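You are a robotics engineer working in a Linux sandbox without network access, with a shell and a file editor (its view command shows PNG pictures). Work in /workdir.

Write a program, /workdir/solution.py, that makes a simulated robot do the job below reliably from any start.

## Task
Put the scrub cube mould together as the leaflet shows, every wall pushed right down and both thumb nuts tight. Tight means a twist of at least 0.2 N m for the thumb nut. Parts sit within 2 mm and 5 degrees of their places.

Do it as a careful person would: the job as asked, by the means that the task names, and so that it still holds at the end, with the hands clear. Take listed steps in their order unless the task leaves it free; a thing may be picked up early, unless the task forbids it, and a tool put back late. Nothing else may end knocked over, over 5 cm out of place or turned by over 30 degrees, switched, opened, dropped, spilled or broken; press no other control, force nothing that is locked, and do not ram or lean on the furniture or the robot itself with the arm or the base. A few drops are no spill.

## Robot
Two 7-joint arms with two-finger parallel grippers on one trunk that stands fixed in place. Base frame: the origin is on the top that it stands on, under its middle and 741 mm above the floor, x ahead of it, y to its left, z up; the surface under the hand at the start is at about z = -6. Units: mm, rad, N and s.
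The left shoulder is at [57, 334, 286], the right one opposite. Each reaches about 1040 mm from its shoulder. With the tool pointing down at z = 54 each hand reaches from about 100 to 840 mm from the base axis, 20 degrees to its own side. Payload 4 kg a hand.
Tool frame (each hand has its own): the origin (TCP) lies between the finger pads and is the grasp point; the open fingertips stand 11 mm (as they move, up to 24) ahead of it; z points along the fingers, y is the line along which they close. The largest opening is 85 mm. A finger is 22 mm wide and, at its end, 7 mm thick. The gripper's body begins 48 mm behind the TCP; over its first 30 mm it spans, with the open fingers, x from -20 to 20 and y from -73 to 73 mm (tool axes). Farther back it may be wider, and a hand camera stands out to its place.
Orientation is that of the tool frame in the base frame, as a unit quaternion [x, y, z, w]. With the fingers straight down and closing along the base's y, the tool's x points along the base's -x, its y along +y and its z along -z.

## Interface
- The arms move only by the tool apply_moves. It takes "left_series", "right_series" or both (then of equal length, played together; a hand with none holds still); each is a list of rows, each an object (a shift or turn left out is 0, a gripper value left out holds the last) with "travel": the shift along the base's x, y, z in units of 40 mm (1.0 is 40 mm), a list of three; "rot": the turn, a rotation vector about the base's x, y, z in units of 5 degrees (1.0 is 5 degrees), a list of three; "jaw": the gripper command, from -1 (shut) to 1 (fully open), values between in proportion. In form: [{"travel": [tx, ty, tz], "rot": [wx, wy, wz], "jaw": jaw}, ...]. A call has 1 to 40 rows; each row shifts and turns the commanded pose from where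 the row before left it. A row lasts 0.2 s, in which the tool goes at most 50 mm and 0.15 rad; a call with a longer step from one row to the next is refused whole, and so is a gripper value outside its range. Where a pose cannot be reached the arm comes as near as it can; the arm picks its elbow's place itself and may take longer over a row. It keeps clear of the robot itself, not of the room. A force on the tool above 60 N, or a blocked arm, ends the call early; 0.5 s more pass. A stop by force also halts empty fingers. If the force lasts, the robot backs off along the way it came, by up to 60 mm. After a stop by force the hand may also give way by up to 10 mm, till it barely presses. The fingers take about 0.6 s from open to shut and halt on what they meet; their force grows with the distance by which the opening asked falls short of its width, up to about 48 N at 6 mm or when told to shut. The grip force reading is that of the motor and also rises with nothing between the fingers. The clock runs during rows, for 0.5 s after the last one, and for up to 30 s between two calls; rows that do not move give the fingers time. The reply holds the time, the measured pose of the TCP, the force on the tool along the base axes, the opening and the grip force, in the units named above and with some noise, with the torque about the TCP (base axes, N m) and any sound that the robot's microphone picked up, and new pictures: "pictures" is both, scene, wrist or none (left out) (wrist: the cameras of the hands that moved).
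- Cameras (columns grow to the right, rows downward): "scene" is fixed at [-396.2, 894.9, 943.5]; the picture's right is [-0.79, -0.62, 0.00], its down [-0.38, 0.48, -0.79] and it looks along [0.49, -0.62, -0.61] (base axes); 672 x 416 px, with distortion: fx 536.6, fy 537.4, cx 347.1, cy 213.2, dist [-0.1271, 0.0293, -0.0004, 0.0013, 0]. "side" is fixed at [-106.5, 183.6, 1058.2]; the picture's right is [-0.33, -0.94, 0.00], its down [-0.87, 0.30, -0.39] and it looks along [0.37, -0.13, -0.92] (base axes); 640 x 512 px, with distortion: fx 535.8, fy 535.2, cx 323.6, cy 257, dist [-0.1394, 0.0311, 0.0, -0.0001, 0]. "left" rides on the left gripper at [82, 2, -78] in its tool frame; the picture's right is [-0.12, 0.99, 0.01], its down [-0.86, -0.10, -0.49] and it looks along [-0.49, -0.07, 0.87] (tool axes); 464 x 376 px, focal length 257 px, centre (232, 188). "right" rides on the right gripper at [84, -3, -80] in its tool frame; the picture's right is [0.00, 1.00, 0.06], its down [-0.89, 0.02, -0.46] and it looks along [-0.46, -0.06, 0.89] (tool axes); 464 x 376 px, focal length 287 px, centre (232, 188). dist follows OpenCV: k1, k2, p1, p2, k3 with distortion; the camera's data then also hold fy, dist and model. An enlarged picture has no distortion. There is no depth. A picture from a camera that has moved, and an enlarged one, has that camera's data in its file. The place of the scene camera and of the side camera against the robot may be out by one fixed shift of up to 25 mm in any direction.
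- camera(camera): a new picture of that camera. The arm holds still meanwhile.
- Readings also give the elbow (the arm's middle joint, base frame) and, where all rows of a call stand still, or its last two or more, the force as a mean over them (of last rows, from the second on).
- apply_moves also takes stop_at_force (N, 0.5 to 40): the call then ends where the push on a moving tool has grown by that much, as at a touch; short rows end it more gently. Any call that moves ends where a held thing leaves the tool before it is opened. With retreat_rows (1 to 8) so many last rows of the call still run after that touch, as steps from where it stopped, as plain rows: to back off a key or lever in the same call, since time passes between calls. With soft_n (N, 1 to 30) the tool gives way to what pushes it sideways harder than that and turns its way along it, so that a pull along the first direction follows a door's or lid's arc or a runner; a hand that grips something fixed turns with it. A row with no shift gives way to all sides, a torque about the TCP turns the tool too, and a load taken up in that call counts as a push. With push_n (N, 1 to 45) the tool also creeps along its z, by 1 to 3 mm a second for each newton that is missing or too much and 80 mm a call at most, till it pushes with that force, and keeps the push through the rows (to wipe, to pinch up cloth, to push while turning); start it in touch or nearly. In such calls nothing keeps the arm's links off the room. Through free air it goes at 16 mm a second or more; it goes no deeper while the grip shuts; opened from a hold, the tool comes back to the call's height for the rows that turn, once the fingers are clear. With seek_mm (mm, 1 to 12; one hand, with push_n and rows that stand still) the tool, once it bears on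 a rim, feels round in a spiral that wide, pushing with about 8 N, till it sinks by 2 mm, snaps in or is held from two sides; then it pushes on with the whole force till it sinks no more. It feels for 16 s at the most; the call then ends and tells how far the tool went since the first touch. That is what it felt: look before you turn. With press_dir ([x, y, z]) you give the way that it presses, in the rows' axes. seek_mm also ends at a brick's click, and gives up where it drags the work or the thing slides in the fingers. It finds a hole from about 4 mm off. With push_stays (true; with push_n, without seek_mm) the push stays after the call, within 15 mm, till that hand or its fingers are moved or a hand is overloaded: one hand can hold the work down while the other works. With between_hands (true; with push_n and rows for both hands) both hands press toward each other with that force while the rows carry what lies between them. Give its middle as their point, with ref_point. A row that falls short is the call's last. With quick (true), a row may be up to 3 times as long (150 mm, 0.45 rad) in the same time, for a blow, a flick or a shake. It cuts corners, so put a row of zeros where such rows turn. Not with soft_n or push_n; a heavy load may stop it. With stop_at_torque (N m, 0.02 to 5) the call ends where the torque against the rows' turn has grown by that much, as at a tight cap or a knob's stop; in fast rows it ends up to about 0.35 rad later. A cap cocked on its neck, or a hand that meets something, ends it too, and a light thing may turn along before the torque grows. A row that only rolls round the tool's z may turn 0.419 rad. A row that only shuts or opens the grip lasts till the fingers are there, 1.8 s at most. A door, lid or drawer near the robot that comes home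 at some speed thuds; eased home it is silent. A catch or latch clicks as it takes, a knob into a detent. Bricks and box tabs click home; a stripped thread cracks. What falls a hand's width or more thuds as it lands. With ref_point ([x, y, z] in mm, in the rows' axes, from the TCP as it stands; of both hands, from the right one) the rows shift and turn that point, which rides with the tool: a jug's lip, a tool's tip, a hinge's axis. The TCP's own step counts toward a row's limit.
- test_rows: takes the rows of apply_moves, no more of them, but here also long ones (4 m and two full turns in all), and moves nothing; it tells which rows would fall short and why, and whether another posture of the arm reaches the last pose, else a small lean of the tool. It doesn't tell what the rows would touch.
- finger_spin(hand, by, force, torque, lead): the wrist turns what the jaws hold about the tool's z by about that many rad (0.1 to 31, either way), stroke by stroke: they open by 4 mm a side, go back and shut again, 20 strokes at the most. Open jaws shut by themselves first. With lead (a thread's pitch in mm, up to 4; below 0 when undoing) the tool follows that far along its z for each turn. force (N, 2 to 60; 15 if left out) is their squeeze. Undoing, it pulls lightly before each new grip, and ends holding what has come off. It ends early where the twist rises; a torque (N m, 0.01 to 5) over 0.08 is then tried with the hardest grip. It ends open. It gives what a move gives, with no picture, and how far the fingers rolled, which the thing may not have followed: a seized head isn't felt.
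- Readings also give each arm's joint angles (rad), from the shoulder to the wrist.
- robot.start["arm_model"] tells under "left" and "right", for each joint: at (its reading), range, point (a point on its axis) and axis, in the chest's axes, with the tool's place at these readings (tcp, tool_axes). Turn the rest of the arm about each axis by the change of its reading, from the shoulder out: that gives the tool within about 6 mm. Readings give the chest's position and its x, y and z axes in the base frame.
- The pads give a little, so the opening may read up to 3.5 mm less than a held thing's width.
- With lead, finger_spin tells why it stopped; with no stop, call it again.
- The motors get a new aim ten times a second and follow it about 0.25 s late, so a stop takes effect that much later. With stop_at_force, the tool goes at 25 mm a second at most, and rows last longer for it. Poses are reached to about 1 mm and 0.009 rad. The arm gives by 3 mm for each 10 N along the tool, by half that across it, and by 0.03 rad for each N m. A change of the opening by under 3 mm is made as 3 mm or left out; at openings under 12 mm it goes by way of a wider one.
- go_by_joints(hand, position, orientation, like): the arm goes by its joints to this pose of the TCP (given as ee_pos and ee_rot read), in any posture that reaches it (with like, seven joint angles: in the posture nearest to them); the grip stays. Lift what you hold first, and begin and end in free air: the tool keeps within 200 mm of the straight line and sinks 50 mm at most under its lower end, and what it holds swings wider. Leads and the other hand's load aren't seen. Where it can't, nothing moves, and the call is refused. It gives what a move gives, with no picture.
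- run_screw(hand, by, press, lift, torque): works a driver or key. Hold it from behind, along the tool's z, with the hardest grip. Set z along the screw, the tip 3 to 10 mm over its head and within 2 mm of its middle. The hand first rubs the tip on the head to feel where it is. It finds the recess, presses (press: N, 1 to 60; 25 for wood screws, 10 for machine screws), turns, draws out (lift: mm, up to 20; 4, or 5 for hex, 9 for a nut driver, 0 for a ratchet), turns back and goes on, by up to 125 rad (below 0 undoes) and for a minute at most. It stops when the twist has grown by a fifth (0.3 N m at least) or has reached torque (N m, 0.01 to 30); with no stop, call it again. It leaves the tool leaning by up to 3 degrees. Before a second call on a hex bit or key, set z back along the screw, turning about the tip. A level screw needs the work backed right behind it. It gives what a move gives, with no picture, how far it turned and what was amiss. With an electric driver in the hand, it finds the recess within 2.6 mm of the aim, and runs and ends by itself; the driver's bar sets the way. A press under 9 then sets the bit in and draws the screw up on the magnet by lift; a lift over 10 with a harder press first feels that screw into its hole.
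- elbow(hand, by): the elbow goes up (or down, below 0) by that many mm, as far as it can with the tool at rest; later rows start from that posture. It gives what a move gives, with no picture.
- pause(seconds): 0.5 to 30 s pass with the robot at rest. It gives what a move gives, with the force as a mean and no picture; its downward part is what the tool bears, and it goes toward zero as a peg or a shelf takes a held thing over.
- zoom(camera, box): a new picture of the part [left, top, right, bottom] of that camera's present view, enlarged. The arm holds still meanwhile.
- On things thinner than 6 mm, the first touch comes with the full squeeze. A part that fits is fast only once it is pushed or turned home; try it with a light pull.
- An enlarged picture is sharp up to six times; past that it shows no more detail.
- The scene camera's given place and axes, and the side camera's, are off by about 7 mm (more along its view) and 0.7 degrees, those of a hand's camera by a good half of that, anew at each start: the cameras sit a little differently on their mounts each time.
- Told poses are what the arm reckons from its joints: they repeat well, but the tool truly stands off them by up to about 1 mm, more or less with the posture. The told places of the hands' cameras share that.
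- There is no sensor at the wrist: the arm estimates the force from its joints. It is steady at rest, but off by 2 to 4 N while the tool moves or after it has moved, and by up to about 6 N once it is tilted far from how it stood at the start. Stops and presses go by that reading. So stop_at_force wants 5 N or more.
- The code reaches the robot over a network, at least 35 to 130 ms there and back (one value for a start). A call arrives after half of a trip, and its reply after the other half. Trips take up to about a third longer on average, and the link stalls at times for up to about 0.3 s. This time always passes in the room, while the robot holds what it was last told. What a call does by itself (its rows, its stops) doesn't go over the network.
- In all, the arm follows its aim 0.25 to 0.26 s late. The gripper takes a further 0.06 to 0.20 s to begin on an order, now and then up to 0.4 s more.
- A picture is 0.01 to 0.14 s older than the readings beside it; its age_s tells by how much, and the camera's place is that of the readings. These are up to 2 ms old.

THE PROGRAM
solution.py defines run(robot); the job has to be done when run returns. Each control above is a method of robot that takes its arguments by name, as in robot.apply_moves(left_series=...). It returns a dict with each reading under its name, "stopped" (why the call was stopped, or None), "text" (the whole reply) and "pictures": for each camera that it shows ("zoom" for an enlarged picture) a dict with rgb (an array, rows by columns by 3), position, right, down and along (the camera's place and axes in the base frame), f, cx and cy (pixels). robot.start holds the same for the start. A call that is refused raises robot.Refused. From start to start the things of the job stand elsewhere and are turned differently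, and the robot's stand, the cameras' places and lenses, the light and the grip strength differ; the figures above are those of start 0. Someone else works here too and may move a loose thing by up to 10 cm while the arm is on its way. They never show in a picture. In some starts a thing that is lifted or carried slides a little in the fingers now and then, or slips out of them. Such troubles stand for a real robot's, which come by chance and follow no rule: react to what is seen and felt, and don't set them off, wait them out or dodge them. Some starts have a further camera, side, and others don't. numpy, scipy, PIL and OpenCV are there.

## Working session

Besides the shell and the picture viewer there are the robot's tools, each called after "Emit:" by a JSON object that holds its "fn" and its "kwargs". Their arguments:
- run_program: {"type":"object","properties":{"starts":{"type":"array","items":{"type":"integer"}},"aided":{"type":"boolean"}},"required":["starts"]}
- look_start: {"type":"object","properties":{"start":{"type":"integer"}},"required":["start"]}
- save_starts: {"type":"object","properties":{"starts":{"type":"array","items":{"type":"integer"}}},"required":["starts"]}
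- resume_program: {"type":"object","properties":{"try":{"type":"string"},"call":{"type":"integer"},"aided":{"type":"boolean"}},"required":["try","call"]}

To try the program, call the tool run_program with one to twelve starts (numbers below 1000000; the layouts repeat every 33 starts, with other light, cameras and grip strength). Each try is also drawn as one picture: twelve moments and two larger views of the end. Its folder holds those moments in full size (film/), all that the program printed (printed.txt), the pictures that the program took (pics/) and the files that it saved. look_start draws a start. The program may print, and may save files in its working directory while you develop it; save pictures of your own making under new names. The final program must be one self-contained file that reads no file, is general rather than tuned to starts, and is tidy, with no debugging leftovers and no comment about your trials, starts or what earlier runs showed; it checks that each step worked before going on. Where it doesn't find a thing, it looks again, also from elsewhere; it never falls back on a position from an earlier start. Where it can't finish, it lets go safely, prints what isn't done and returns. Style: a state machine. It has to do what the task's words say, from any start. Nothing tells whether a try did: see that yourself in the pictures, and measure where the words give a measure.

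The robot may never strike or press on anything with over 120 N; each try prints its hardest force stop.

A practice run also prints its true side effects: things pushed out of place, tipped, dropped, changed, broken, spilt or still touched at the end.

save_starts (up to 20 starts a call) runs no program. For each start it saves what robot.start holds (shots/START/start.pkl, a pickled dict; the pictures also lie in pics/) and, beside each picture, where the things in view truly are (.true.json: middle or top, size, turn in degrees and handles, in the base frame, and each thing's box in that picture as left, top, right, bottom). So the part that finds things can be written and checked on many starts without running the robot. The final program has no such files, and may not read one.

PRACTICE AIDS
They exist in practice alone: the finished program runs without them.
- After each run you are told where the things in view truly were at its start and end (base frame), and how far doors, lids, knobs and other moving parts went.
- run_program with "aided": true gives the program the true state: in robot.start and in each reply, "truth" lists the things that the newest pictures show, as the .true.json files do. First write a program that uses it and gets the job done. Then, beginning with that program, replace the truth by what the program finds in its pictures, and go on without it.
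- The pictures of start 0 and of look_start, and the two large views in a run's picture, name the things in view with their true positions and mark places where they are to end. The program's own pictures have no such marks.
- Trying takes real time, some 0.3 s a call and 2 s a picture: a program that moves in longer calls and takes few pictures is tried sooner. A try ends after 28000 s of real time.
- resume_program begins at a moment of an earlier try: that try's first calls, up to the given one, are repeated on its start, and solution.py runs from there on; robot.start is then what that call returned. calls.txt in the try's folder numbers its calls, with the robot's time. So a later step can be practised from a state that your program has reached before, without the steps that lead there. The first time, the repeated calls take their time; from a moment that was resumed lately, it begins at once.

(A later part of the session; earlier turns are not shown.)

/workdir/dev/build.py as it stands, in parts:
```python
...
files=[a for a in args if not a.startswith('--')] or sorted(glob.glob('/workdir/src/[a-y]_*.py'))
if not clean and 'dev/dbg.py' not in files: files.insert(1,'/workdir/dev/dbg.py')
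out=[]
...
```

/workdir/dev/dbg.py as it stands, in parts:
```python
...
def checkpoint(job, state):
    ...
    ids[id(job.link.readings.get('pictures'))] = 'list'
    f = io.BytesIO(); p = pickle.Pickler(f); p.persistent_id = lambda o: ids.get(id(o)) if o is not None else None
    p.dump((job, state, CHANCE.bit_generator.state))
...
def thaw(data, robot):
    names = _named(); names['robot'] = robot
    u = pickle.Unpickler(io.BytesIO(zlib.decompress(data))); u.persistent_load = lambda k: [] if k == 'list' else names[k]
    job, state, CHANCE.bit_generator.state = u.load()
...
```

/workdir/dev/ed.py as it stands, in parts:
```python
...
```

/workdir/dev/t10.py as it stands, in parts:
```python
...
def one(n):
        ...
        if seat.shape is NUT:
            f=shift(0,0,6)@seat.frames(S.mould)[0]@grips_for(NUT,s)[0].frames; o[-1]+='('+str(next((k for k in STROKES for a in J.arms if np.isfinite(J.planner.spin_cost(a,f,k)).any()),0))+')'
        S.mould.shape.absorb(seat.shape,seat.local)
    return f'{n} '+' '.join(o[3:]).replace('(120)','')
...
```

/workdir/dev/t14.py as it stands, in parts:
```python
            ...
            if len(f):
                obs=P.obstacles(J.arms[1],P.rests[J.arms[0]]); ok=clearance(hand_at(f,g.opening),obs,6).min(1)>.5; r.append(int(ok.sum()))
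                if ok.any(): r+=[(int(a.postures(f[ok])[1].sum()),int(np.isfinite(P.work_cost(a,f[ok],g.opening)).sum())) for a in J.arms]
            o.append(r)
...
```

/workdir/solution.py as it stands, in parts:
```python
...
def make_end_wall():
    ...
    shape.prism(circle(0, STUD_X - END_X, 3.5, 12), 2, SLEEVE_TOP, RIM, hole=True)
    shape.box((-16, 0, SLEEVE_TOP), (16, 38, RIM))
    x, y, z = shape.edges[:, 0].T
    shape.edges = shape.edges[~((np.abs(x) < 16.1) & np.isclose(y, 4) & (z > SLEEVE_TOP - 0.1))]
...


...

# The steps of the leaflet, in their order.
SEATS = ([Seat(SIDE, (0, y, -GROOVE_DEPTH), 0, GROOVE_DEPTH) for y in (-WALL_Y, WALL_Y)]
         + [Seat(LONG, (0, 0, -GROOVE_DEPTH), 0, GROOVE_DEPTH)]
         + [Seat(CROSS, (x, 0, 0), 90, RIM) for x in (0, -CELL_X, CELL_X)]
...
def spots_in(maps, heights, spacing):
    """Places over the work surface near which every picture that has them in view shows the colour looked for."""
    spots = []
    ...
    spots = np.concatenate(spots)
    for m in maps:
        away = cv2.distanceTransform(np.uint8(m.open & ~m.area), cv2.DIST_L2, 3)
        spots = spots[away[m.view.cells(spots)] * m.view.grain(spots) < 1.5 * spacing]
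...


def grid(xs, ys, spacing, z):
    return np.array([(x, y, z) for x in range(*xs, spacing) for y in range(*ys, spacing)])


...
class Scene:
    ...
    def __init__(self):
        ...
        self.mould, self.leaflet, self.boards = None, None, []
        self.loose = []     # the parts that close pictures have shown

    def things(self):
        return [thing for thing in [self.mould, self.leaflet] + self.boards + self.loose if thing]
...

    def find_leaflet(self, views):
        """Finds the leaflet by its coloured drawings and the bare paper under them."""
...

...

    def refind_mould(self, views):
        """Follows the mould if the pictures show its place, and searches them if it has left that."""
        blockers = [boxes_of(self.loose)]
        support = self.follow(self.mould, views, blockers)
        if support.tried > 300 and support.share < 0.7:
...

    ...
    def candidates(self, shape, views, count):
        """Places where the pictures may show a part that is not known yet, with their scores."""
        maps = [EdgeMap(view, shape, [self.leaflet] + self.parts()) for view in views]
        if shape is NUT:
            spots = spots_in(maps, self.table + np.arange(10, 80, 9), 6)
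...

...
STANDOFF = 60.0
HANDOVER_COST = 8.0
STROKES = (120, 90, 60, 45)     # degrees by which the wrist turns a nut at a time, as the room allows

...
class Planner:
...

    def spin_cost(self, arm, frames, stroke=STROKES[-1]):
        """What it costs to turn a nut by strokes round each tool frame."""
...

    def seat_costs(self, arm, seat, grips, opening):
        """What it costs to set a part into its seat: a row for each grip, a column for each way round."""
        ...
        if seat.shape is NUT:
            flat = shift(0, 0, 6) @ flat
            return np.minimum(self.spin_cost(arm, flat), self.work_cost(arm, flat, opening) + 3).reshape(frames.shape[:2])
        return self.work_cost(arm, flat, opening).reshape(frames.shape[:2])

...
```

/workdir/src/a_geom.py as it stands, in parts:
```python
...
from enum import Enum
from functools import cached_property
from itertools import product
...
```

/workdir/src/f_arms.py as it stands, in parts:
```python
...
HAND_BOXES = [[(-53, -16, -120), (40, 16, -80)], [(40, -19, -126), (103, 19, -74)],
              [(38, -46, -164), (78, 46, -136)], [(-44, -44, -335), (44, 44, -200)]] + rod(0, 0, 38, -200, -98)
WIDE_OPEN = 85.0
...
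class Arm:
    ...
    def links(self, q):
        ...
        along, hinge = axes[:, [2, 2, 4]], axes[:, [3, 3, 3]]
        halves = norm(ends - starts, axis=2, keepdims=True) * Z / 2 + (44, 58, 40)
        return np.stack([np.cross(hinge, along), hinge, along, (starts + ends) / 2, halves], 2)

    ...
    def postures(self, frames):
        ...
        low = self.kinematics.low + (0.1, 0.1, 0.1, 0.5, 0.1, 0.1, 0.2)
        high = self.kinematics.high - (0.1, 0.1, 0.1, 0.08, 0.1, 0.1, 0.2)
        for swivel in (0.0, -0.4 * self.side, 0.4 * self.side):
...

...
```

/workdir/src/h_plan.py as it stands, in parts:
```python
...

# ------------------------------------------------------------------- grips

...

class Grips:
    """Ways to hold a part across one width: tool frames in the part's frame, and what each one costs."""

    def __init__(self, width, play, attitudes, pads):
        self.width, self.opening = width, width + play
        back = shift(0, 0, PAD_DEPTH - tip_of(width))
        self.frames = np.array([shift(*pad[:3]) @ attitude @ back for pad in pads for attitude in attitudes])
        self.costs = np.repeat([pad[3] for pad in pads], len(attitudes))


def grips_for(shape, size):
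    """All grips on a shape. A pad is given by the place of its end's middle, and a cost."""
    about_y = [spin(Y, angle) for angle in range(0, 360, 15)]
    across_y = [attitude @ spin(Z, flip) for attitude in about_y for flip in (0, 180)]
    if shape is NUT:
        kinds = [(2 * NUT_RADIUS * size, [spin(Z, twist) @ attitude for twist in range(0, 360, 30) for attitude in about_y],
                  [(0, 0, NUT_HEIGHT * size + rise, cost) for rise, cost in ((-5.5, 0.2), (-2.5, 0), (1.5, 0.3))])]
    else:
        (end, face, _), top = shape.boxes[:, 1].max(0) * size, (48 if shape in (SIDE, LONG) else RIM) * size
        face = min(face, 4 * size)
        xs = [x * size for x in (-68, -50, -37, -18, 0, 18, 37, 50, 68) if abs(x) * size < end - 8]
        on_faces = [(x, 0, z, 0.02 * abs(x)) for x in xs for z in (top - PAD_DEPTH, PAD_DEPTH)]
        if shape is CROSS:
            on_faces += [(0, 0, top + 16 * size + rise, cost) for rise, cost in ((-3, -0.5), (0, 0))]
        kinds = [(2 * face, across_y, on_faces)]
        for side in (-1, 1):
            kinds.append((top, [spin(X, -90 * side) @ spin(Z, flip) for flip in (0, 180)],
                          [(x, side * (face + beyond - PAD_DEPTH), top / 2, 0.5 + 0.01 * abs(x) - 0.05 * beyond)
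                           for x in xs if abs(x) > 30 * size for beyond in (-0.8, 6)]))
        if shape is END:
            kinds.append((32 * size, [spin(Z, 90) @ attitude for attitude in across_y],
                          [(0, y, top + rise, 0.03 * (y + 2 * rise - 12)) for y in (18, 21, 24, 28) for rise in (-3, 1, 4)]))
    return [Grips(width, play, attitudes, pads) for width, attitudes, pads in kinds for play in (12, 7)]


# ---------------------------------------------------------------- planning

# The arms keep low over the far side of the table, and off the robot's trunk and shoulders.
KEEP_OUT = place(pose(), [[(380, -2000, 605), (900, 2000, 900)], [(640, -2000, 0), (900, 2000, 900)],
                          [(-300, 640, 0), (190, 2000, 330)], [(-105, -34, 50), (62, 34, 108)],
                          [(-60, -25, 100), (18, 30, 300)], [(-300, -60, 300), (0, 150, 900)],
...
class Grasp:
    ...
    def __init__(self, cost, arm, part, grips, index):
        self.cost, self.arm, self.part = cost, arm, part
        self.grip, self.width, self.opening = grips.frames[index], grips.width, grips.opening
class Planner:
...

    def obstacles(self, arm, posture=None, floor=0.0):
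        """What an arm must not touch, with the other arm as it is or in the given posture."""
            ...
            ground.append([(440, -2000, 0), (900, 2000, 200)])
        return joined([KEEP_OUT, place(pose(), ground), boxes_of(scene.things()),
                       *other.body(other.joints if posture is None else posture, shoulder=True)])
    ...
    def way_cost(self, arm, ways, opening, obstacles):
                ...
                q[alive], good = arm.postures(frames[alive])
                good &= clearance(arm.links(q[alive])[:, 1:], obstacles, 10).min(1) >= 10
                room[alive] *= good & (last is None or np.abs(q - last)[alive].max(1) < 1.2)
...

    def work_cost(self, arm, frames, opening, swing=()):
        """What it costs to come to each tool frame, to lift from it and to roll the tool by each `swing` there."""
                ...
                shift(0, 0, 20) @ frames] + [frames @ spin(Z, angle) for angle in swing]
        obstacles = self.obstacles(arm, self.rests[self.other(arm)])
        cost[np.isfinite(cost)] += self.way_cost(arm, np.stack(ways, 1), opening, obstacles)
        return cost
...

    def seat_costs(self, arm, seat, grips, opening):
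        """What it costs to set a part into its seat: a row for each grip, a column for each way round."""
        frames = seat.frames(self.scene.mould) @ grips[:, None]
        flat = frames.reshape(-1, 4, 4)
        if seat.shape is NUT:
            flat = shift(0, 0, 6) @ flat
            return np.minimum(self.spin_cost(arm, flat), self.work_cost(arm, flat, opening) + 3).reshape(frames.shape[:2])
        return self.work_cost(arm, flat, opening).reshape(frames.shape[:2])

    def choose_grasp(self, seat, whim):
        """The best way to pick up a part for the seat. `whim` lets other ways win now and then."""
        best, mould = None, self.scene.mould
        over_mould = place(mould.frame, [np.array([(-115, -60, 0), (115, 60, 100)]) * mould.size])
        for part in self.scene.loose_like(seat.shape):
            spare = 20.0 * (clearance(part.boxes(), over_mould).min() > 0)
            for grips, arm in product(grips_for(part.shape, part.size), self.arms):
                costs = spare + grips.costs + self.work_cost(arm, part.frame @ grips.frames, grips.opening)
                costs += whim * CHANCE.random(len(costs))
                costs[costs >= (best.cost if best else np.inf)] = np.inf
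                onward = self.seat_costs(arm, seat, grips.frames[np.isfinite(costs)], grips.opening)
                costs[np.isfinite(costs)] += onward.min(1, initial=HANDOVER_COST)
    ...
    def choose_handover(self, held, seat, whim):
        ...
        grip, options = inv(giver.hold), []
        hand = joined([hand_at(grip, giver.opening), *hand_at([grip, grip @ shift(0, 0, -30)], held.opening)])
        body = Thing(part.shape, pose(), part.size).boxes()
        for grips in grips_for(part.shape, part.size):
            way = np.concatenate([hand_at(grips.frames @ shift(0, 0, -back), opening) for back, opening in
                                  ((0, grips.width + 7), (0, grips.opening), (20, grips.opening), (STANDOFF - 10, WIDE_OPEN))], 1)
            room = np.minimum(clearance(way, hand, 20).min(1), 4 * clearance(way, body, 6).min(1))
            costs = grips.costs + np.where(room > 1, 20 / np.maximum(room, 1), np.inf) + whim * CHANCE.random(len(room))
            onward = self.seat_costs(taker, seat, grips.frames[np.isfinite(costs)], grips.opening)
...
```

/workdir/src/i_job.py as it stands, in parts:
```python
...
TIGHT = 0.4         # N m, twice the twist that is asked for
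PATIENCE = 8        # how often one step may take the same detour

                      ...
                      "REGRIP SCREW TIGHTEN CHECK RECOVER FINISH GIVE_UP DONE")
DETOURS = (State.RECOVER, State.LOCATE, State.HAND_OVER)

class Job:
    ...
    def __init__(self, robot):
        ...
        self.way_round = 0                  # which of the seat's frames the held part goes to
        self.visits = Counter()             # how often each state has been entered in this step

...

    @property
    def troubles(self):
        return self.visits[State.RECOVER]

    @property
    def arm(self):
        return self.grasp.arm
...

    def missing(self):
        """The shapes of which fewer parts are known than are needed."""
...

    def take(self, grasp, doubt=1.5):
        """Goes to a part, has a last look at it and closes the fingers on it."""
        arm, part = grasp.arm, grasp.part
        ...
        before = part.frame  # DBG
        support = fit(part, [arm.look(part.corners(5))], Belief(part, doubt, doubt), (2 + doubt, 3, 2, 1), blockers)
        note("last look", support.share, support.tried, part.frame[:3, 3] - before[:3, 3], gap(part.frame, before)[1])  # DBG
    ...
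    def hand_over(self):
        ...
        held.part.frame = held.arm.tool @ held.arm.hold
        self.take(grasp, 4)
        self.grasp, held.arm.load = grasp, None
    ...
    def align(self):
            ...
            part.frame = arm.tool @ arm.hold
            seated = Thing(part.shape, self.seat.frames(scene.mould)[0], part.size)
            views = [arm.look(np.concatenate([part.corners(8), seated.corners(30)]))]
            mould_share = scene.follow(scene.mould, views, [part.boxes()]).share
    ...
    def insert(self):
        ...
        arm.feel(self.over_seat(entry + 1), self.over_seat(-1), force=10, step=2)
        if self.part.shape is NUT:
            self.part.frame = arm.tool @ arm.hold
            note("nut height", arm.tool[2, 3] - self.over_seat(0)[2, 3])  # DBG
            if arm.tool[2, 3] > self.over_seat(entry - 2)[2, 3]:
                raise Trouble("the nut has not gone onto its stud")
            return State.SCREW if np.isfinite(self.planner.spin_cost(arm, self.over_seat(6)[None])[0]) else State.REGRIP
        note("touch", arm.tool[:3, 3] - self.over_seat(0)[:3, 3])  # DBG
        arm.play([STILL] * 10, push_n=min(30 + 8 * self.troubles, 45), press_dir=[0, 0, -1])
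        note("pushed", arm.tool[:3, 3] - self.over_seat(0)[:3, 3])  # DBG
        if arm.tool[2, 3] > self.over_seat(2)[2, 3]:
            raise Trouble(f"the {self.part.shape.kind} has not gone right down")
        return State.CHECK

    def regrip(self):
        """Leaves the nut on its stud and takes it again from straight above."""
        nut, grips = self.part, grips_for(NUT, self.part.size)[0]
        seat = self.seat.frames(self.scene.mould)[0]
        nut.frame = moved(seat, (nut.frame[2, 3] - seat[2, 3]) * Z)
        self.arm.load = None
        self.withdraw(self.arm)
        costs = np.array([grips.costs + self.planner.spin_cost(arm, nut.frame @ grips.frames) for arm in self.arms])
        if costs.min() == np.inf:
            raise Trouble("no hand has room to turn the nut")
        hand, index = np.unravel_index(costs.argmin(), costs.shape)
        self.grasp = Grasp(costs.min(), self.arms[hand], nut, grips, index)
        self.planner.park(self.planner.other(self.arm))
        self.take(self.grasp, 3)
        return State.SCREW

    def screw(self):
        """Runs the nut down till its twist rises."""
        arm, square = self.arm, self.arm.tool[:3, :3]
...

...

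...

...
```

View /tmp/m.png

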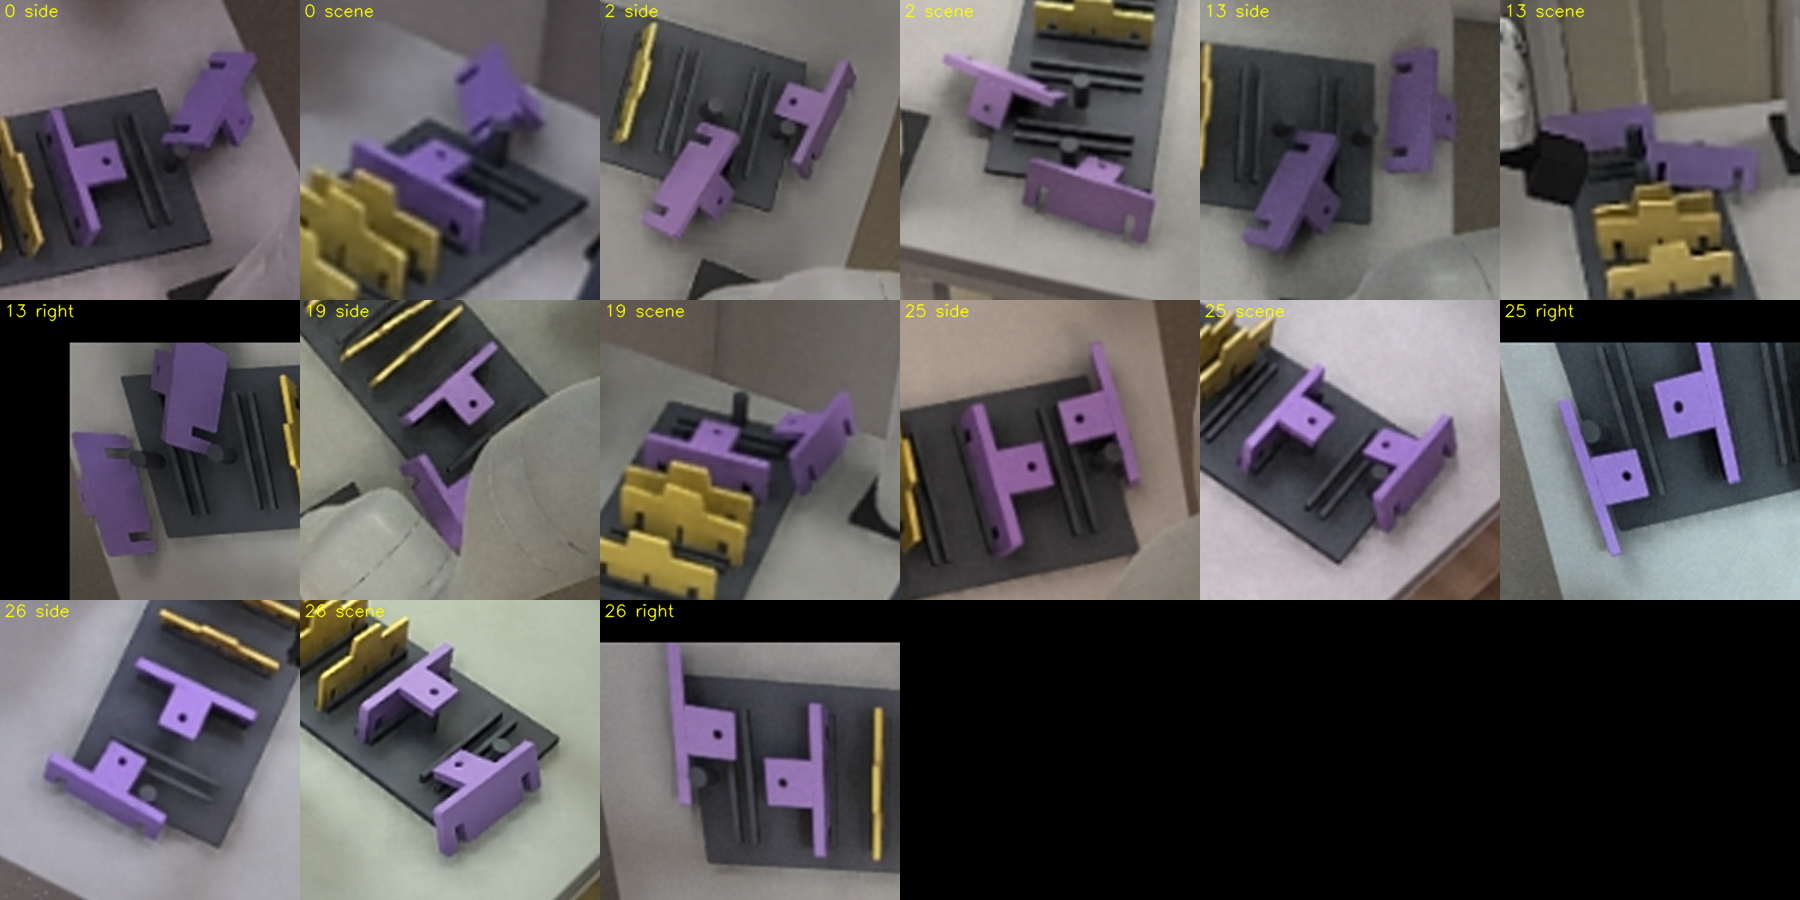

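```bash
cd /workdir/dev && python - <<'EOF'
from ed import *
sub('a','from functools import cached_property','from functools import cache, cached_property')
span('h','class Grips:','# ------------------------------------------------------'+'---------- planning','''class Grips:
    """Ways to hold a part across one width: tool frames in the part's frame, and what each one costs."""

    def __init__(self, body, width, play, attitudes, pads):
        self.width, self.opening = width, width + play
        back = shift(0, 0, PAD_DEPTH - tip_of(width))
        frames = np.array([shift(*pad[:3]) @ attitude @ back for pad in pads for attitude in attitudes])
        room = clearance(self.sweep(frames), body, 6).min(1)
        self.frames = frames[room > 1]
        self.costs = np.repeat([pad[3] for pad in pads], len(attitudes))[room > 1] + 2 / room[room > 1]

    def sweep(self, frames):
        """Boxes round the hand as it comes to each frame."""
        return np.concatenate([hand_at(frames @ shift(0, 0, -back), self.opening) for back in (0, 20, 45)], -3)


@cache
def grips_for(shape, size):
    """All grips on a shape. A pad is given by the place of its end's middle, and a cost."""
    about_y = [spin(Y, angle) for angle in range(0, 360, 10)]
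    across_y = [attitude @ spin(Z, flip) for attitude in about_y for flip in (0, 180)]
    if shape is NUT:
        kinds = [(2 * NUT_RADIUS * size, [spin(Z, twist) @ attitude for twist in range(0, 360, 30) for attitude in about_y],
                  [(0, 0, NUT_HEIGHT * size + rise, cost) for rise, cost in ((-5.5, 0.2), (-2.5, 0), (1.5, 0.3))])]
    else:
        (end, face, _), top = shape.boxes[:, 1].max(0) * size, (48 if shape in (SIDE, LONG) else RIM) * size
        face = min(face, 4 * size)
        xs = [x * size for x in (-68, -50, -42, -33, -18, 0, 18, 33, 42, 50, 68) if abs(x) * size < end]
        on_faces = [(x, 0, z, 0.02 * abs(x) + 0.1 * (PAD_DEPTH - depth))
                    for x in xs for depth in (PAD_DEPTH, 2) for z in (top - depth, depth)]
        if shape is CROSS:
            on_faces += [(0, 0, top + 16 * size + rise, cost) for rise, cost in ((-3, -0.5), (0, 0))]
        kinds = [(2 * face, across_y, on_faces)]
        for side in (-1, 1):
            kinds.append((top, [spin(Z, lean) @ spin(X, -90 * side) @ spin(Z, flip)
                                for lean in range(-40, 41, 10) for flip in (0, 180)],
                          [(x, side * (face + beyond - PAD_DEPTH), top / 2, 1 + 0.01 * abs(x) - 0.1 * beyond)
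                           for x in xs if abs(x) > 30 * size for beyond in (-5.6, -5, -4, -2.6, -0.8, 6)]))
        if shape is END:
            kinds.append((32 * size, [spin(Z, 90) @ attitude for attitude in across_y],
                          [(0, y, top + rise, 0.03 * (y + 3 * rise - 9)) for y in (17, 20, 24, 28) for rise in (-3, 1, 4, 6)]))
    body = Thing(shape, pose(), size).boxes()
    return [Grips(body, width, play, attitudes, pads) for width, attitudes, pads in kinds for play in (12, 7)]


''')
sub('h','''    def obstacles(self, arm, posture=None, floor=0.0):''','''    def obstacles(self, arm, posture=None, floor=0.0, but=None):''')
sub('h','''place(pose(), ground), boxes_of(scene.things()),''','''place(pose(), ground), boxes_of(scene.things(), but),''')
sub('h','def work_cost(self, arm, frames, opening, swing=()):','def work_cost(self, arm, frames, opening, swing=(), but=None):')
sub('h','obstacles = self.obstacles(arm, self.rests[self.other(arm)])\n','obstacles = self.obstacles(arm, self.rests[self.other(arm)], but=but)\n')
sub('h','part.frame @ grips.frames, grips.opening)\n','part.frame @ grips.frames, grips.opening, but=part)\n')
span('h','''        hand = joined([hand_at(grip''','''            costs = grips.costs + np.where(room''','''        for grips in grips_for(part.shape, part.size):
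            room = clearance(grips.sweep(grips.frames), held.grips.sweep(grip), 20).min(1)
''')
sub('h','self.cost, self.arm, self.part = cost, arm, part','self.cost, self.arm, self.part, self.grips = cost, arm, part, grips')
EOF
sed -i 's/P.obstacles(J.arms\[1\],P.rests\[J.arms\[0\]\])/P.obstacles(J.arms[1],P.rests[J.arms[0]],but=p)/; s/P.work_cost(a,f\[ok\],g.opening)/P.work_cost(a,f[ok],g.opening,but=p)/' t14.py; python t14.py 0 2 13 19 25 26 | cut -c1-25,85-; time python t10.py 0 2 13 19 25 26
```

```text
0 [ 213. -258.   20.] yaw, (174, 92), (62, 14)], [0], [0], [356, 332, (204, 161), (86, 39)]]
0 [ 231. -381.    1.] yaw] [[312, 81, (0, 0), (42, 40)], [0], [648, 0], [216, 151, (4, 4), (0, 0)]]
2 [ 165. -258.    8.] yaw] [[368, 4, (0, 0), (0, 0)], [0], [648, 46, (46, 18), (46, 36)], [242, 4, (4, 4), (0, 0)]]
2 [ 259. -322.    4.] yaw] [[368, 84, (84, 51), (56, 8)], [0], [504, 0], [270, 0]]
13 [ 193. -292.    6.] ya.] [[388, 20, (0, 0), (3, 2)], [0], [648, 18, (18, 10), (18, 18)], [242, 14, (14, 5), (0, 0)]]
13 [ 282. -389.   -2.] ya5.] [[388, 190, (0, 0), (165, 122)], [0], [648, 0], [242, 168, (18, 18), (106, 100)]]
19 [ 243. -269.   22.] ya40, (140, 112), (76, 17)], [0], [0], [350, 343, (189, 121), (140, 96)]]
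19 [ 187. -349.    7.] ya5.] [[460, 178, (52, 48), (66, 66)], [0], [0], [292, 80, (38, 0), (16, 1)]]
25 [ 302. -384.   24.] ya78, (0, 0), (100, 30)], [0], [0], [354, 343, (128, 82), (195, 187)]]
25 [ 352. -453.   10.] ya.] [[444, 102, (0, 0), (60, 18)], [0], [0], [296, 0]]
26 [ 184. -461.   25.] ya2, (0, 0), (64, 14)], [0], [0], [356, 340, (116, 48), (136, 136)]]
26 [ 153. -530.   12.] ya.] [[424, 74, (0, 0), (4, 0)], [0], [0], [298, 2, (0, 0), (0, 0)]]
0 l0.8 l1.1 l0.8 l1.7 r10.9 r1.3 l4.4 | 2 l0.8 l1.4 l0.8 l10.1 l10.2 r4.4 l5.6 | 13 l0.6 l1.0 l0.6 r2.6 l10.2 r4.4 l4.8(60) | 19 l0.5 l0.5 l0.5 l1.8 r2.7 l4.9 r4.9 | 25 l0.6 l0.9 l0.6 r1.7 r9.6 r1.1 r4.4 | 26 l1.3 r2.4 r2.4 l4.0 NONE r4.4 r1.3 | 
real	0m38.048s
user	1m7.038s
sys	0m4.711s
```

```bash
cd /workdir/dev && python - <<'EOF'
from ed import *
sub('f',"[(38, -46, -164), (78, 46, -136)], [(-44, -44, -335), (44, 44, -200)]] + rod(0, 0, 38, -200, -98)","[(38, -46, -164), (78, 46, -136)]] + rod(0, 0, 41, -330, -98)")
sub('f',"Z / 2 + (44, 58, 40)","Z / 2 + [(44, 56, 40), (44, 58, 42), (36, 48, 32)]")
sub('f',"(0.1, 0.1, 0.1, 0.08, 0.1, 0.1, 0.2)","(0.1, 0.1, 0.1, 0.04, 0.1, 0.1, 0.2)")
sub('h',"obstacles, 10).min(1) >= 10","obstacles, 6).min(1) >= 6")
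EOF
python t14.py 26 | cut -c1-25,85-; time python t10.py 3 26 13 27
```

```text
26 [ 184. -461.   25.] ya5, (0, 0), (75, 19)], [0], [0], [356, 340, (116, 66), (136, 136)]]
26 [ 153. -530.   12.] ya.] [[424, 90, (0, 0), (8, 4)], [0], [0], [298, 2, (0, 0), (0, 0)]]
3 r1.6 r1.6 r1.6 r1.8 r9.5 l1.2 l1.3 | 26 l1.3 r1.6 r1.6 l3.3 r11.0 r1.2 r1.3 | 13 l0.6 l1.0 l0.6 r2.6 l10.2 r4.4 l4.8(60) | 27 l0.8 l0.8 l2.2 r2.6 r2.8 r1.1(90) r2.2 | 
real	0m28.831s
user	0m50.811s
sys	0m3.828s
```

```bash
cd /workdir/dev && python - <<'EOF'
from ed import *
sub('c','''    shape.box((-16, 0, SLEEVE_TOP), (16, 38, RIM))
''','''    for x0, x1, y0, y1 in ((-16, 16, 0, 22.5), (-16, 16, 29.5, 38), (-16, -3, 0, 38), (3, 16, 0, 38)):
        shape.box((x0, y0, SLEEVE_TOP), (x1, y1, RIM))
''')
span('e','''    for m in maps:
        away =''','''

def grid''','''    denials = showings = 0
    for m in maps:
        cells, reach = m.view.cells(spots), 1.5 * spacing / m.view.grain(spots)
        denials += cv2.distanceTransform(np.uint8(m.open & ~m.area), cv2.DIST_L2, 3)[cells] > reach
        showings += cv2.distanceTransform(np.uint8(~m.area), cv2.DIST_L2, 3)[cells] < reach
    return spots[denials <= (showings >= 2)]
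''')
sub('e','near which every picture that has them in view shows the colour looked for','near which the pictures that have them in view show the colour looked for')
sub('g','''        self.loose = []     # the parts that close pictures have shown
''','''        self.loose = []     # the parts that close pictures have shown
        self.filled = []    # the seats whose parts are in the mould
''')
sub('g','''    def find_leaflet(self, views):''','''    def fill(self, seat):
        self.mould.shape.absorb(seat.shape, seat.local)
        self.filled.append(seat)

    def find_leaflet(self, views):''')
sub('g','''        maps = [EdgeMap(view, shape, [self.leaflet] + self.parts()) for view in views]
''','''        fitted = [seat.part_in(self.mould) for seat in self.filled if seat.shape.colour == shape.colour]
        maps = [EdgeMap(view, shape, [self.leaflet] + self.loose + fitted) for view in views]
''')
sub('g','def refind_mould(self, views):','def refind_mould(self, views, others=()):')
sub('g','''        blockers = [boxes_of(self.loose)]
        support = self.follow(self.mould''','''        blockers = [boxes_of(self.loose + list(others))]
        support = self.follow(self.mould''')
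sub('c','''

# The steps of the leaflet''','''
    def part_in(self, mould, height=0.0):
        """The part as it stands there, or so high over it."""
        return Thing(self.shape, moved(self.frames(mould)[0], height * Z), mould.size)


# The steps of the leaflet''')
sub('h','STROKES = (120, 90, 60, 45)     #','STROKES = (120, 80, 45)     #')
span('h','    def spin_cost','    def seat_costs','''    def spin_costs(self, arm, frames):
        """What it costs to turn a nut: a row for each size of stroke, a column for each tool frame in its middle."""
        costs, upright = np.full((len(STROKES), len(frames)), np.inf), frames[:, 2, 2] < -0.993
        for row, stroke in zip(costs, STROKES):
            swing = np.array([-1, -2, -1, 1, 2]) * stroke / 4
            row[upright] = self.work_cost(arm, frames[upright], 2 * NUT_RADIUS * self.scene.size + 8, swing) + 60 / stroke
        return costs

''')
sub('h','''            flat = shift(0, 0, 6) @ flat
            return np.minimum(self.spin_cost(arm, flat), self.work_cost(arm, flat, opening) + 3).reshape(frames.shape[:2])
''','''            leave_there = self.work_cost(arm, shift(0, 0, 6) @ flat, opening) + REGRIP_COST
            return np.minimum(self.spin_costs(arm, flat).min(0), leave_there).reshape(frames.shape[:2])
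''')
sub('h','HANDOVER_COST = 8.0','REGRIP_COST, HANDOVER_COST = 3.0, 8.0')
# job
sub('i','''        self.visits = Counter() ''','''        self.on_stud = False                # whether a nut that is not tight yet has been set on its stud
        self.square, self.stroke = None, 0  # the tool frame in the middle of a stroke on a nut, and the stroke's angle
        self.visits = Counter() ''')
sub('i','''            seated = Thing(part.shape, self.seat.frames(scene.mould)[0], part.size)
            views = [arm.look(np.concatenate([part.corners(8), seated.corners(30)]))]''','''            views = [arm.look(np.concatenate([part.corners(8), self.seat.part_in(scene.mould).corners(30)]))]''')
span('i','''            return State.SCREW if np''','''        note("touch"''','''            self.on_stud = True
            return State.SCREW
''')
span('i','    def regrip(self):','    # ---- endings','''    def regrip(self):
        """Leaves the nut on its stud and takes it again from straight above."""
        if self.release_and_look()[0] > STUD_TOP - RIM:
            self.on_stud, self.lead = False, self.part.middle()
            raise Trouble("the nut has not stayed on its stud")
        nut, grips = self.part, grips_for(NUT, self.part.size)[0]
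        nut.frame = self.seat.part_in(self.scene.mould, self.height).frame
        costs = np.array([grips.costs + self.planner.spin_costs(arm, nut.frame @ grips.frames).min(0) for arm in self.arms])
        if costs.min() == np.inf:
            raise Trouble("no hand has room to turn the nut")
        hand, index = np.unravel_index(costs.argmin(), costs.shape)
        self.grasp = Grasp(costs.min(), self.arms[hand], nut, grips, index)
        self.planner.park(self.planner.other(self.arm))
        self.take(self.grasp, 1.5, 0.05)
        return State.SCREW

    def twist(self, opening, rate, push, torque):
        """One stroke on the nut, at `rate` degrees a row and bearing down on it. Returns the twist that stopped it, or 0."""
        arm = self.arm
        left_over = self.stroke / 2 - deg(turn_of(self.square[:3, :3].T @ arm.tool[:3, :3])[2])
        arm.set_jaws(opening)
        rows = [STILL] * 2 + [{"rot": [0, 0, -rate / 5]}] * min(round(left_over / rate), 38)
        stopped = arm.play(rows, push_n=push, stop_at_torque=torque)
        self.part.frame = arm.tool @ arm.hold
        strained = arm.reading("wrist_torque")[2]
        arm.set_jaws(self.grasp.width + 8)
        if stopped or self.height < 1:  # DBG
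            note("twist", rate, self.height, bool(stopped), strained, arm.reading("wrist_torque")[2], deg(turn_of(self.square[:3, :3].T @ arm.tool[:3, :3])[2]), (arm.tool - self.square)[:2, 3])  # DBG
        return abs(strained - arm.reading("wrist_torque")[2]) if stopped else 0.0

    def swing_back(self):
        """Turns the open hand back to where a stroke begins."""
        start = self.square @ spin(Z, -self.stroke / 2)
        start[2, 3] = self.over_seat(max(self.height, 0))[2, 3]
        self.arm.glide(start)

    def screw(self):
        """Runs the nut down in a light grip, till it is nearly home or its twist rises."""
        costs = self.planner.spin_costs(self.arm, self.over_seat(0)[None])[:, 0]
        if costs.min() == np.inf:
            return State.REGRIP
        self.arm.load, self.square, self.stroke = None, self.over_seat(0), STROKES[costs.argmin()]
        note("stroke", self.stroke, self.height)  # DBG
        for _ in range(MOST_TURNS * 360 // self.stroke):
            twist = self.twist(self.grasp.width - 2, 7.5, 8, TIGHT / 2)
            self.swing_back()
            if twist:
                return State.TIGHTEN
        raise Trouble("the nut does not come down")

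    def tighten(self):
        """Twists the nut tight in a firm grip, bearing down hard so that the mould does not turn along."""
        for _ in range(3):
            if self.twist(0, 1.5, 25, TIGHT) > 0.75 * TIGHT:
                return State.CHECK
            self.swing_back()
        raise Trouble("the nut is not tight yet")

    def release_and_look(self):
        """Lets go. Returns how far the part is seen to be from its seat (mm and degrees)."""
        part, mould, height = self.part, self.scene.mould, max(self.height, 0)
        self.arm.load = None
        self.withdraw(self.arm)
        part.frame = self.seat.part_in(mould, height).frame
        views = self.planner.views_of(self.arm, part.middle(), 240, norm(np.ptp(part.corners(), axis=0)) / 2 + 40, 2)
        self.scene.refind_mould(views, [part])
        part.frame = self.seat.part_in(mould, height).frame
        share = fit(part, views, Belief(part, 3, 3), (3, 2, 1), [mould.boxes()]).share
        note("check", part.shape.kind, share, (inv(self.seat.frames(mould)[0]) @ part.frame)[:3, 3].round(1), part.offset_from(self.seat.frames(mould)[0])[1], "mould", mould.frame[:3, 3].round(1), heading(mould.frame[:3, 0]))  # DBG
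        return part.offset_from(self.seat.frames(mould)[0]) if share > 0.5 else (np.inf, np.inf)

    def check(self):
        """Sees that the part sits in its seat by itself."""
        distance, angle = self.release_and_look()
        if distance > 1.5 or angle > (8 if self.part.shape is NUT else 3):
            self.lead = None if self.on_stud else self.part.middle()
            raise Trouble(f"the {self.part.shape.kind} does not sit in its place")
        self.scene.fill(self.seats.pop(0))
        self.on_stud = False
        self.visits.clear()
        return State.FIND if self.seats else State.FINISH

''')
sub('i','''    def missing(self):''','''    @property
    def height(self):
        """How high the part stands over its seat."""
        return self.part.frame[2, 3] - self.seat.frames(self.scene.mould)[0, 2, 3]

    def missing(self):''')
sub('i','''        if self.part.shape is NUT:
            self.part.frame = arm.tool @ arm.hold
            note("nut height", arm.tool[2, 3] - self.over_seat(0)[2, 3])  # DBG
            if arm.tool[2, 3] > self.over_seat(entry - 2)[2, 3]:''','''        self.part.frame = arm.tool @ arm.hold
        if self.part.shape is NUT:
            note("nut height", self.height)  # DBG
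            if self.height > entry - 2:''')
sub('i','''        if arm.tool[2, 3] > self.over_seat(2)[2, 3]:
''','''        self.part.frame = arm.tool @ arm.hold
        if self.height > 2:
''')
sub('i','''        if self.grasp and self.arm.load:
            return State.CARRY''','''        if self.on_stud:
            return State.REGRIP
        if self.grasp and self.arm.load:
            return State.CARRY''')
sub('i','''            if arm.load and arm.opening < self.grasp.width / 2:
                arm.load, self.lead = None, np.r_[arm.tool[:2, 3], self.scene.table + 25]
''','''            if self.on_stud:
                arm.load = None
            elif arm.load and arm.opening < self.grasp.width / 2:
                arm.load, self.lead = None, np.r_[arm.tool[:2, 3], self.scene.table + 25]
''')
sub('i','def take(self, grasp, doubt=1.5):','def take(self, grasp, mm=1.5, degrees=1.5):')
sub('i','"""Goes to a part, has a last look at it and closes the fingers on it."""','"""Goes to a part whose place is known so well, has a last look at it and closes the fingers on it."""')
sub('i','Belief(part, doubt, doubt), (2 + doubt, 3, 2, 1)','Belief(part, mm, degrees), (2 + mm, 3, 2, 1)')
sub('i','self.take(grasp, 4)','self.take(grasp, 4, 4)')
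sub('i','DETOURS = (State.RECOVER, State.LOCATE, State.HAND_OVER)','DETOURS = (State.RECOVER, State.LOCATE, State.HAND_OVER, State.REGRIP)')
sub('i','PATIENCE = 8 ','MOST_TURNS = 12      # more than the free thread has\nPATIENCE = 8 ')
sub('i','till it is nearly home or its twist rises','till its twist rises')
EOF
sed -i "s/next((k for k in STROKES for a in J.arms if np.isfinite(J.planner.spin_cost(a,f,k)).any()),0)/max([0]+[k for a in J.arms for k,r in zip(STROKES,J.planner.spin_costs(a,f)) if np.isfinite(r).any()])/; s/f=shift(0,0,6)@seat/f=seat/" t10.py
python - <<'EOF'
s=open('/workdir/dev/dbg.py').read()
s=s.replace("    f = io.BytesIO(); p","    if job.grasp: ids[id(job.grasp.grips)] = ('grips', PARTS.index(job.part.shape), float(job.part.size), grips_for(job.part.shape, job.part.size).index(job.grasp.grips))\n    f = io.BytesIO(); p")
s=s.replace("lambda k: [] if k == 'list' else names[k]","lambda k: [] if k == 'list' else grips_for(PARTS[k[1]], k[2])[k[3]] if k[0] == 'grips' else names[k]")
open('/workdir/dev/dbg.py','w').write(s)
EOF
time python t10.py 3 13; cd .. && python dev/build.py && python -m pyflakes solution.py 2>/dev/null | head; sed -n '/def insert/,/def regrip/p' src/i_job.py
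```

```text
3 r1.6 r1.6 r1.6 r1.8 r9.5 l1.8 l1.8 | 13 l0.6 l1.0 l0.6 r2.6 l10.2 r4.4 l4.8(45) |     def insert(self):
        """Lowers the part into its seat and pushes it right down."""
        arm, entry = self.arm, self.seat.entry * self.part.size
        arm.feel(self.over_seat(entry + 1), self.over_seat(-1), force=10, step=2)
        self.part.frame = arm.tool @ arm.hold
        if self.part.shape is NUT:
            note("nut height", self.height)  # DBG
            if self.height > entry - 2:
                raise Trouble("the nut has not gone onto its stud")
            self.on_stud = True
            return State.SCREW
        note("touch", arm.tool[:3, 3] - self.over_seat(0)[:3, 3])  # DBG
        arm.play([STILL] * 10, push_n=min(30 + 8 * self.troubles, 45), press_dir=[0, 0, -1])
        note("pushed", arm.tool[:3, 3] - self.over_seat(0)[:3, 3])  # DBG
        self.part.frame = arm.tool @ arm.hold
        if self.height > 2:
            raise Trouble(f"the {self.part.shape.kind} has not gone right down")
        return State.CHECK

    def regrip(self):
real	0m23.844s
user	0m35.867s
sys	0m2.100s
```

```bash
cd /workdir/dev && python - <<'EOF'
from ed import *
span('h','    def spin_costs','    def choose_grasp','''    def seat_costs(self, arm, seat, grips, opening):
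        """What it costs to set a part into its seat: a row for each grip, a column for each way round."""
        frames = shift(0, 0, 5 * (seat.shape is NUT)) @ seat.frames(self.scene.mould) @ grips[:, None]
        return self.work_cost(arm, frames.reshape(-1, 4, 4), opening).reshape(frames.shape[:2])

    def choose_spin(self, nut, seat):
        """The best grasp from straight above on a nut that stands on its stud, and the stroke that it has room for."""
        grips, options = grips_for(NUT, nut.size)[0], []
        upright = np.nonzero(grips.frames[:, 2, 2] < -0.999)[0]
        frames = seat.frames(self.scene.mould)[0] @ grips.frames[upright]
        for arm, stroke in product(self.arms, STROKES):
            swing = np.array([-1, -2, -1, 1, 2]) * stroke / 4
            costs = grips.costs[upright] + self.work_cost(arm, frames, grips.opening, swing) + 120 / stroke
            options.append((Grasp(costs.min(), arm, nut, grips, upright[costs.argmin()]), stroke))
        grasp, stroke = min(options, key=lambda option: option[0].cost)
        if grasp.cost == np.inf:
            raise Trouble("no hand has room to turn the nut")
        return grasp, stroke

''')
sub('h','REGRIP_COST, HANDOVER_COST = 3.0, 8.0','HANDOVER_COST = 8.0')
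sub('i','''            self.on_stud = True
            return State.SCREW''','''            self.on_stud = True
            return State.REGRIP''')
span('i','''        nut, grips = self.part, grips_for(NUT''','''        self.planner.park(self.planner.other(self.arm))
        self.take(self.grasp, 1.5''','''        self.part.frame = self.seat.part_in(self.scene.mould, self.height).frame
        self.grasp, self.stroke = self.planner.choose_spin(self.part, self.seat)
''')
span('i','''        costs = self.planner.spin_costs(self.arm, self.over_seat(0)''','''        note("stroke"''','''        self.arm.load, self.square = None, self.arm.tool
''')
sub('i',', State.HAND_OVER, State.REGRIP)',', State.HAND_OVER)')
sub('i','self.arm.load, self.square = None, self.arm.tool','self.arm.load, self.square = None, self.part.frame @ self.grasp.grip')
EOF
python - <<'EOF'
s=open('/workdir/dev/t10.py').read()
i=s.index("            f=seat"); j=s.index("        S.mould.shape.absorb")
s=s[:i]+"""            try: g,k=J.planner.choose_spin(seat.part_in(S.mould),seat); o[-1]+=f'({k})'
            except Trouble: o[-1]+='(0)'
"""+s[j:]
open('/workdir/dev/t10.py','w').write(s)
EOF
time python t10.py 3 13; cd .. && python dev/build.py
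```

```text
3 r1.6 r1.6 r1.6 r1.8 r9.5 l1.2 l1.3 | 13 l0.6 l1.0 l0.6 r2.6 l10.2 r1.4 l1.8(45) | 
real	0m13.511s
user	0m24.112s
sys	0m1.699s
```

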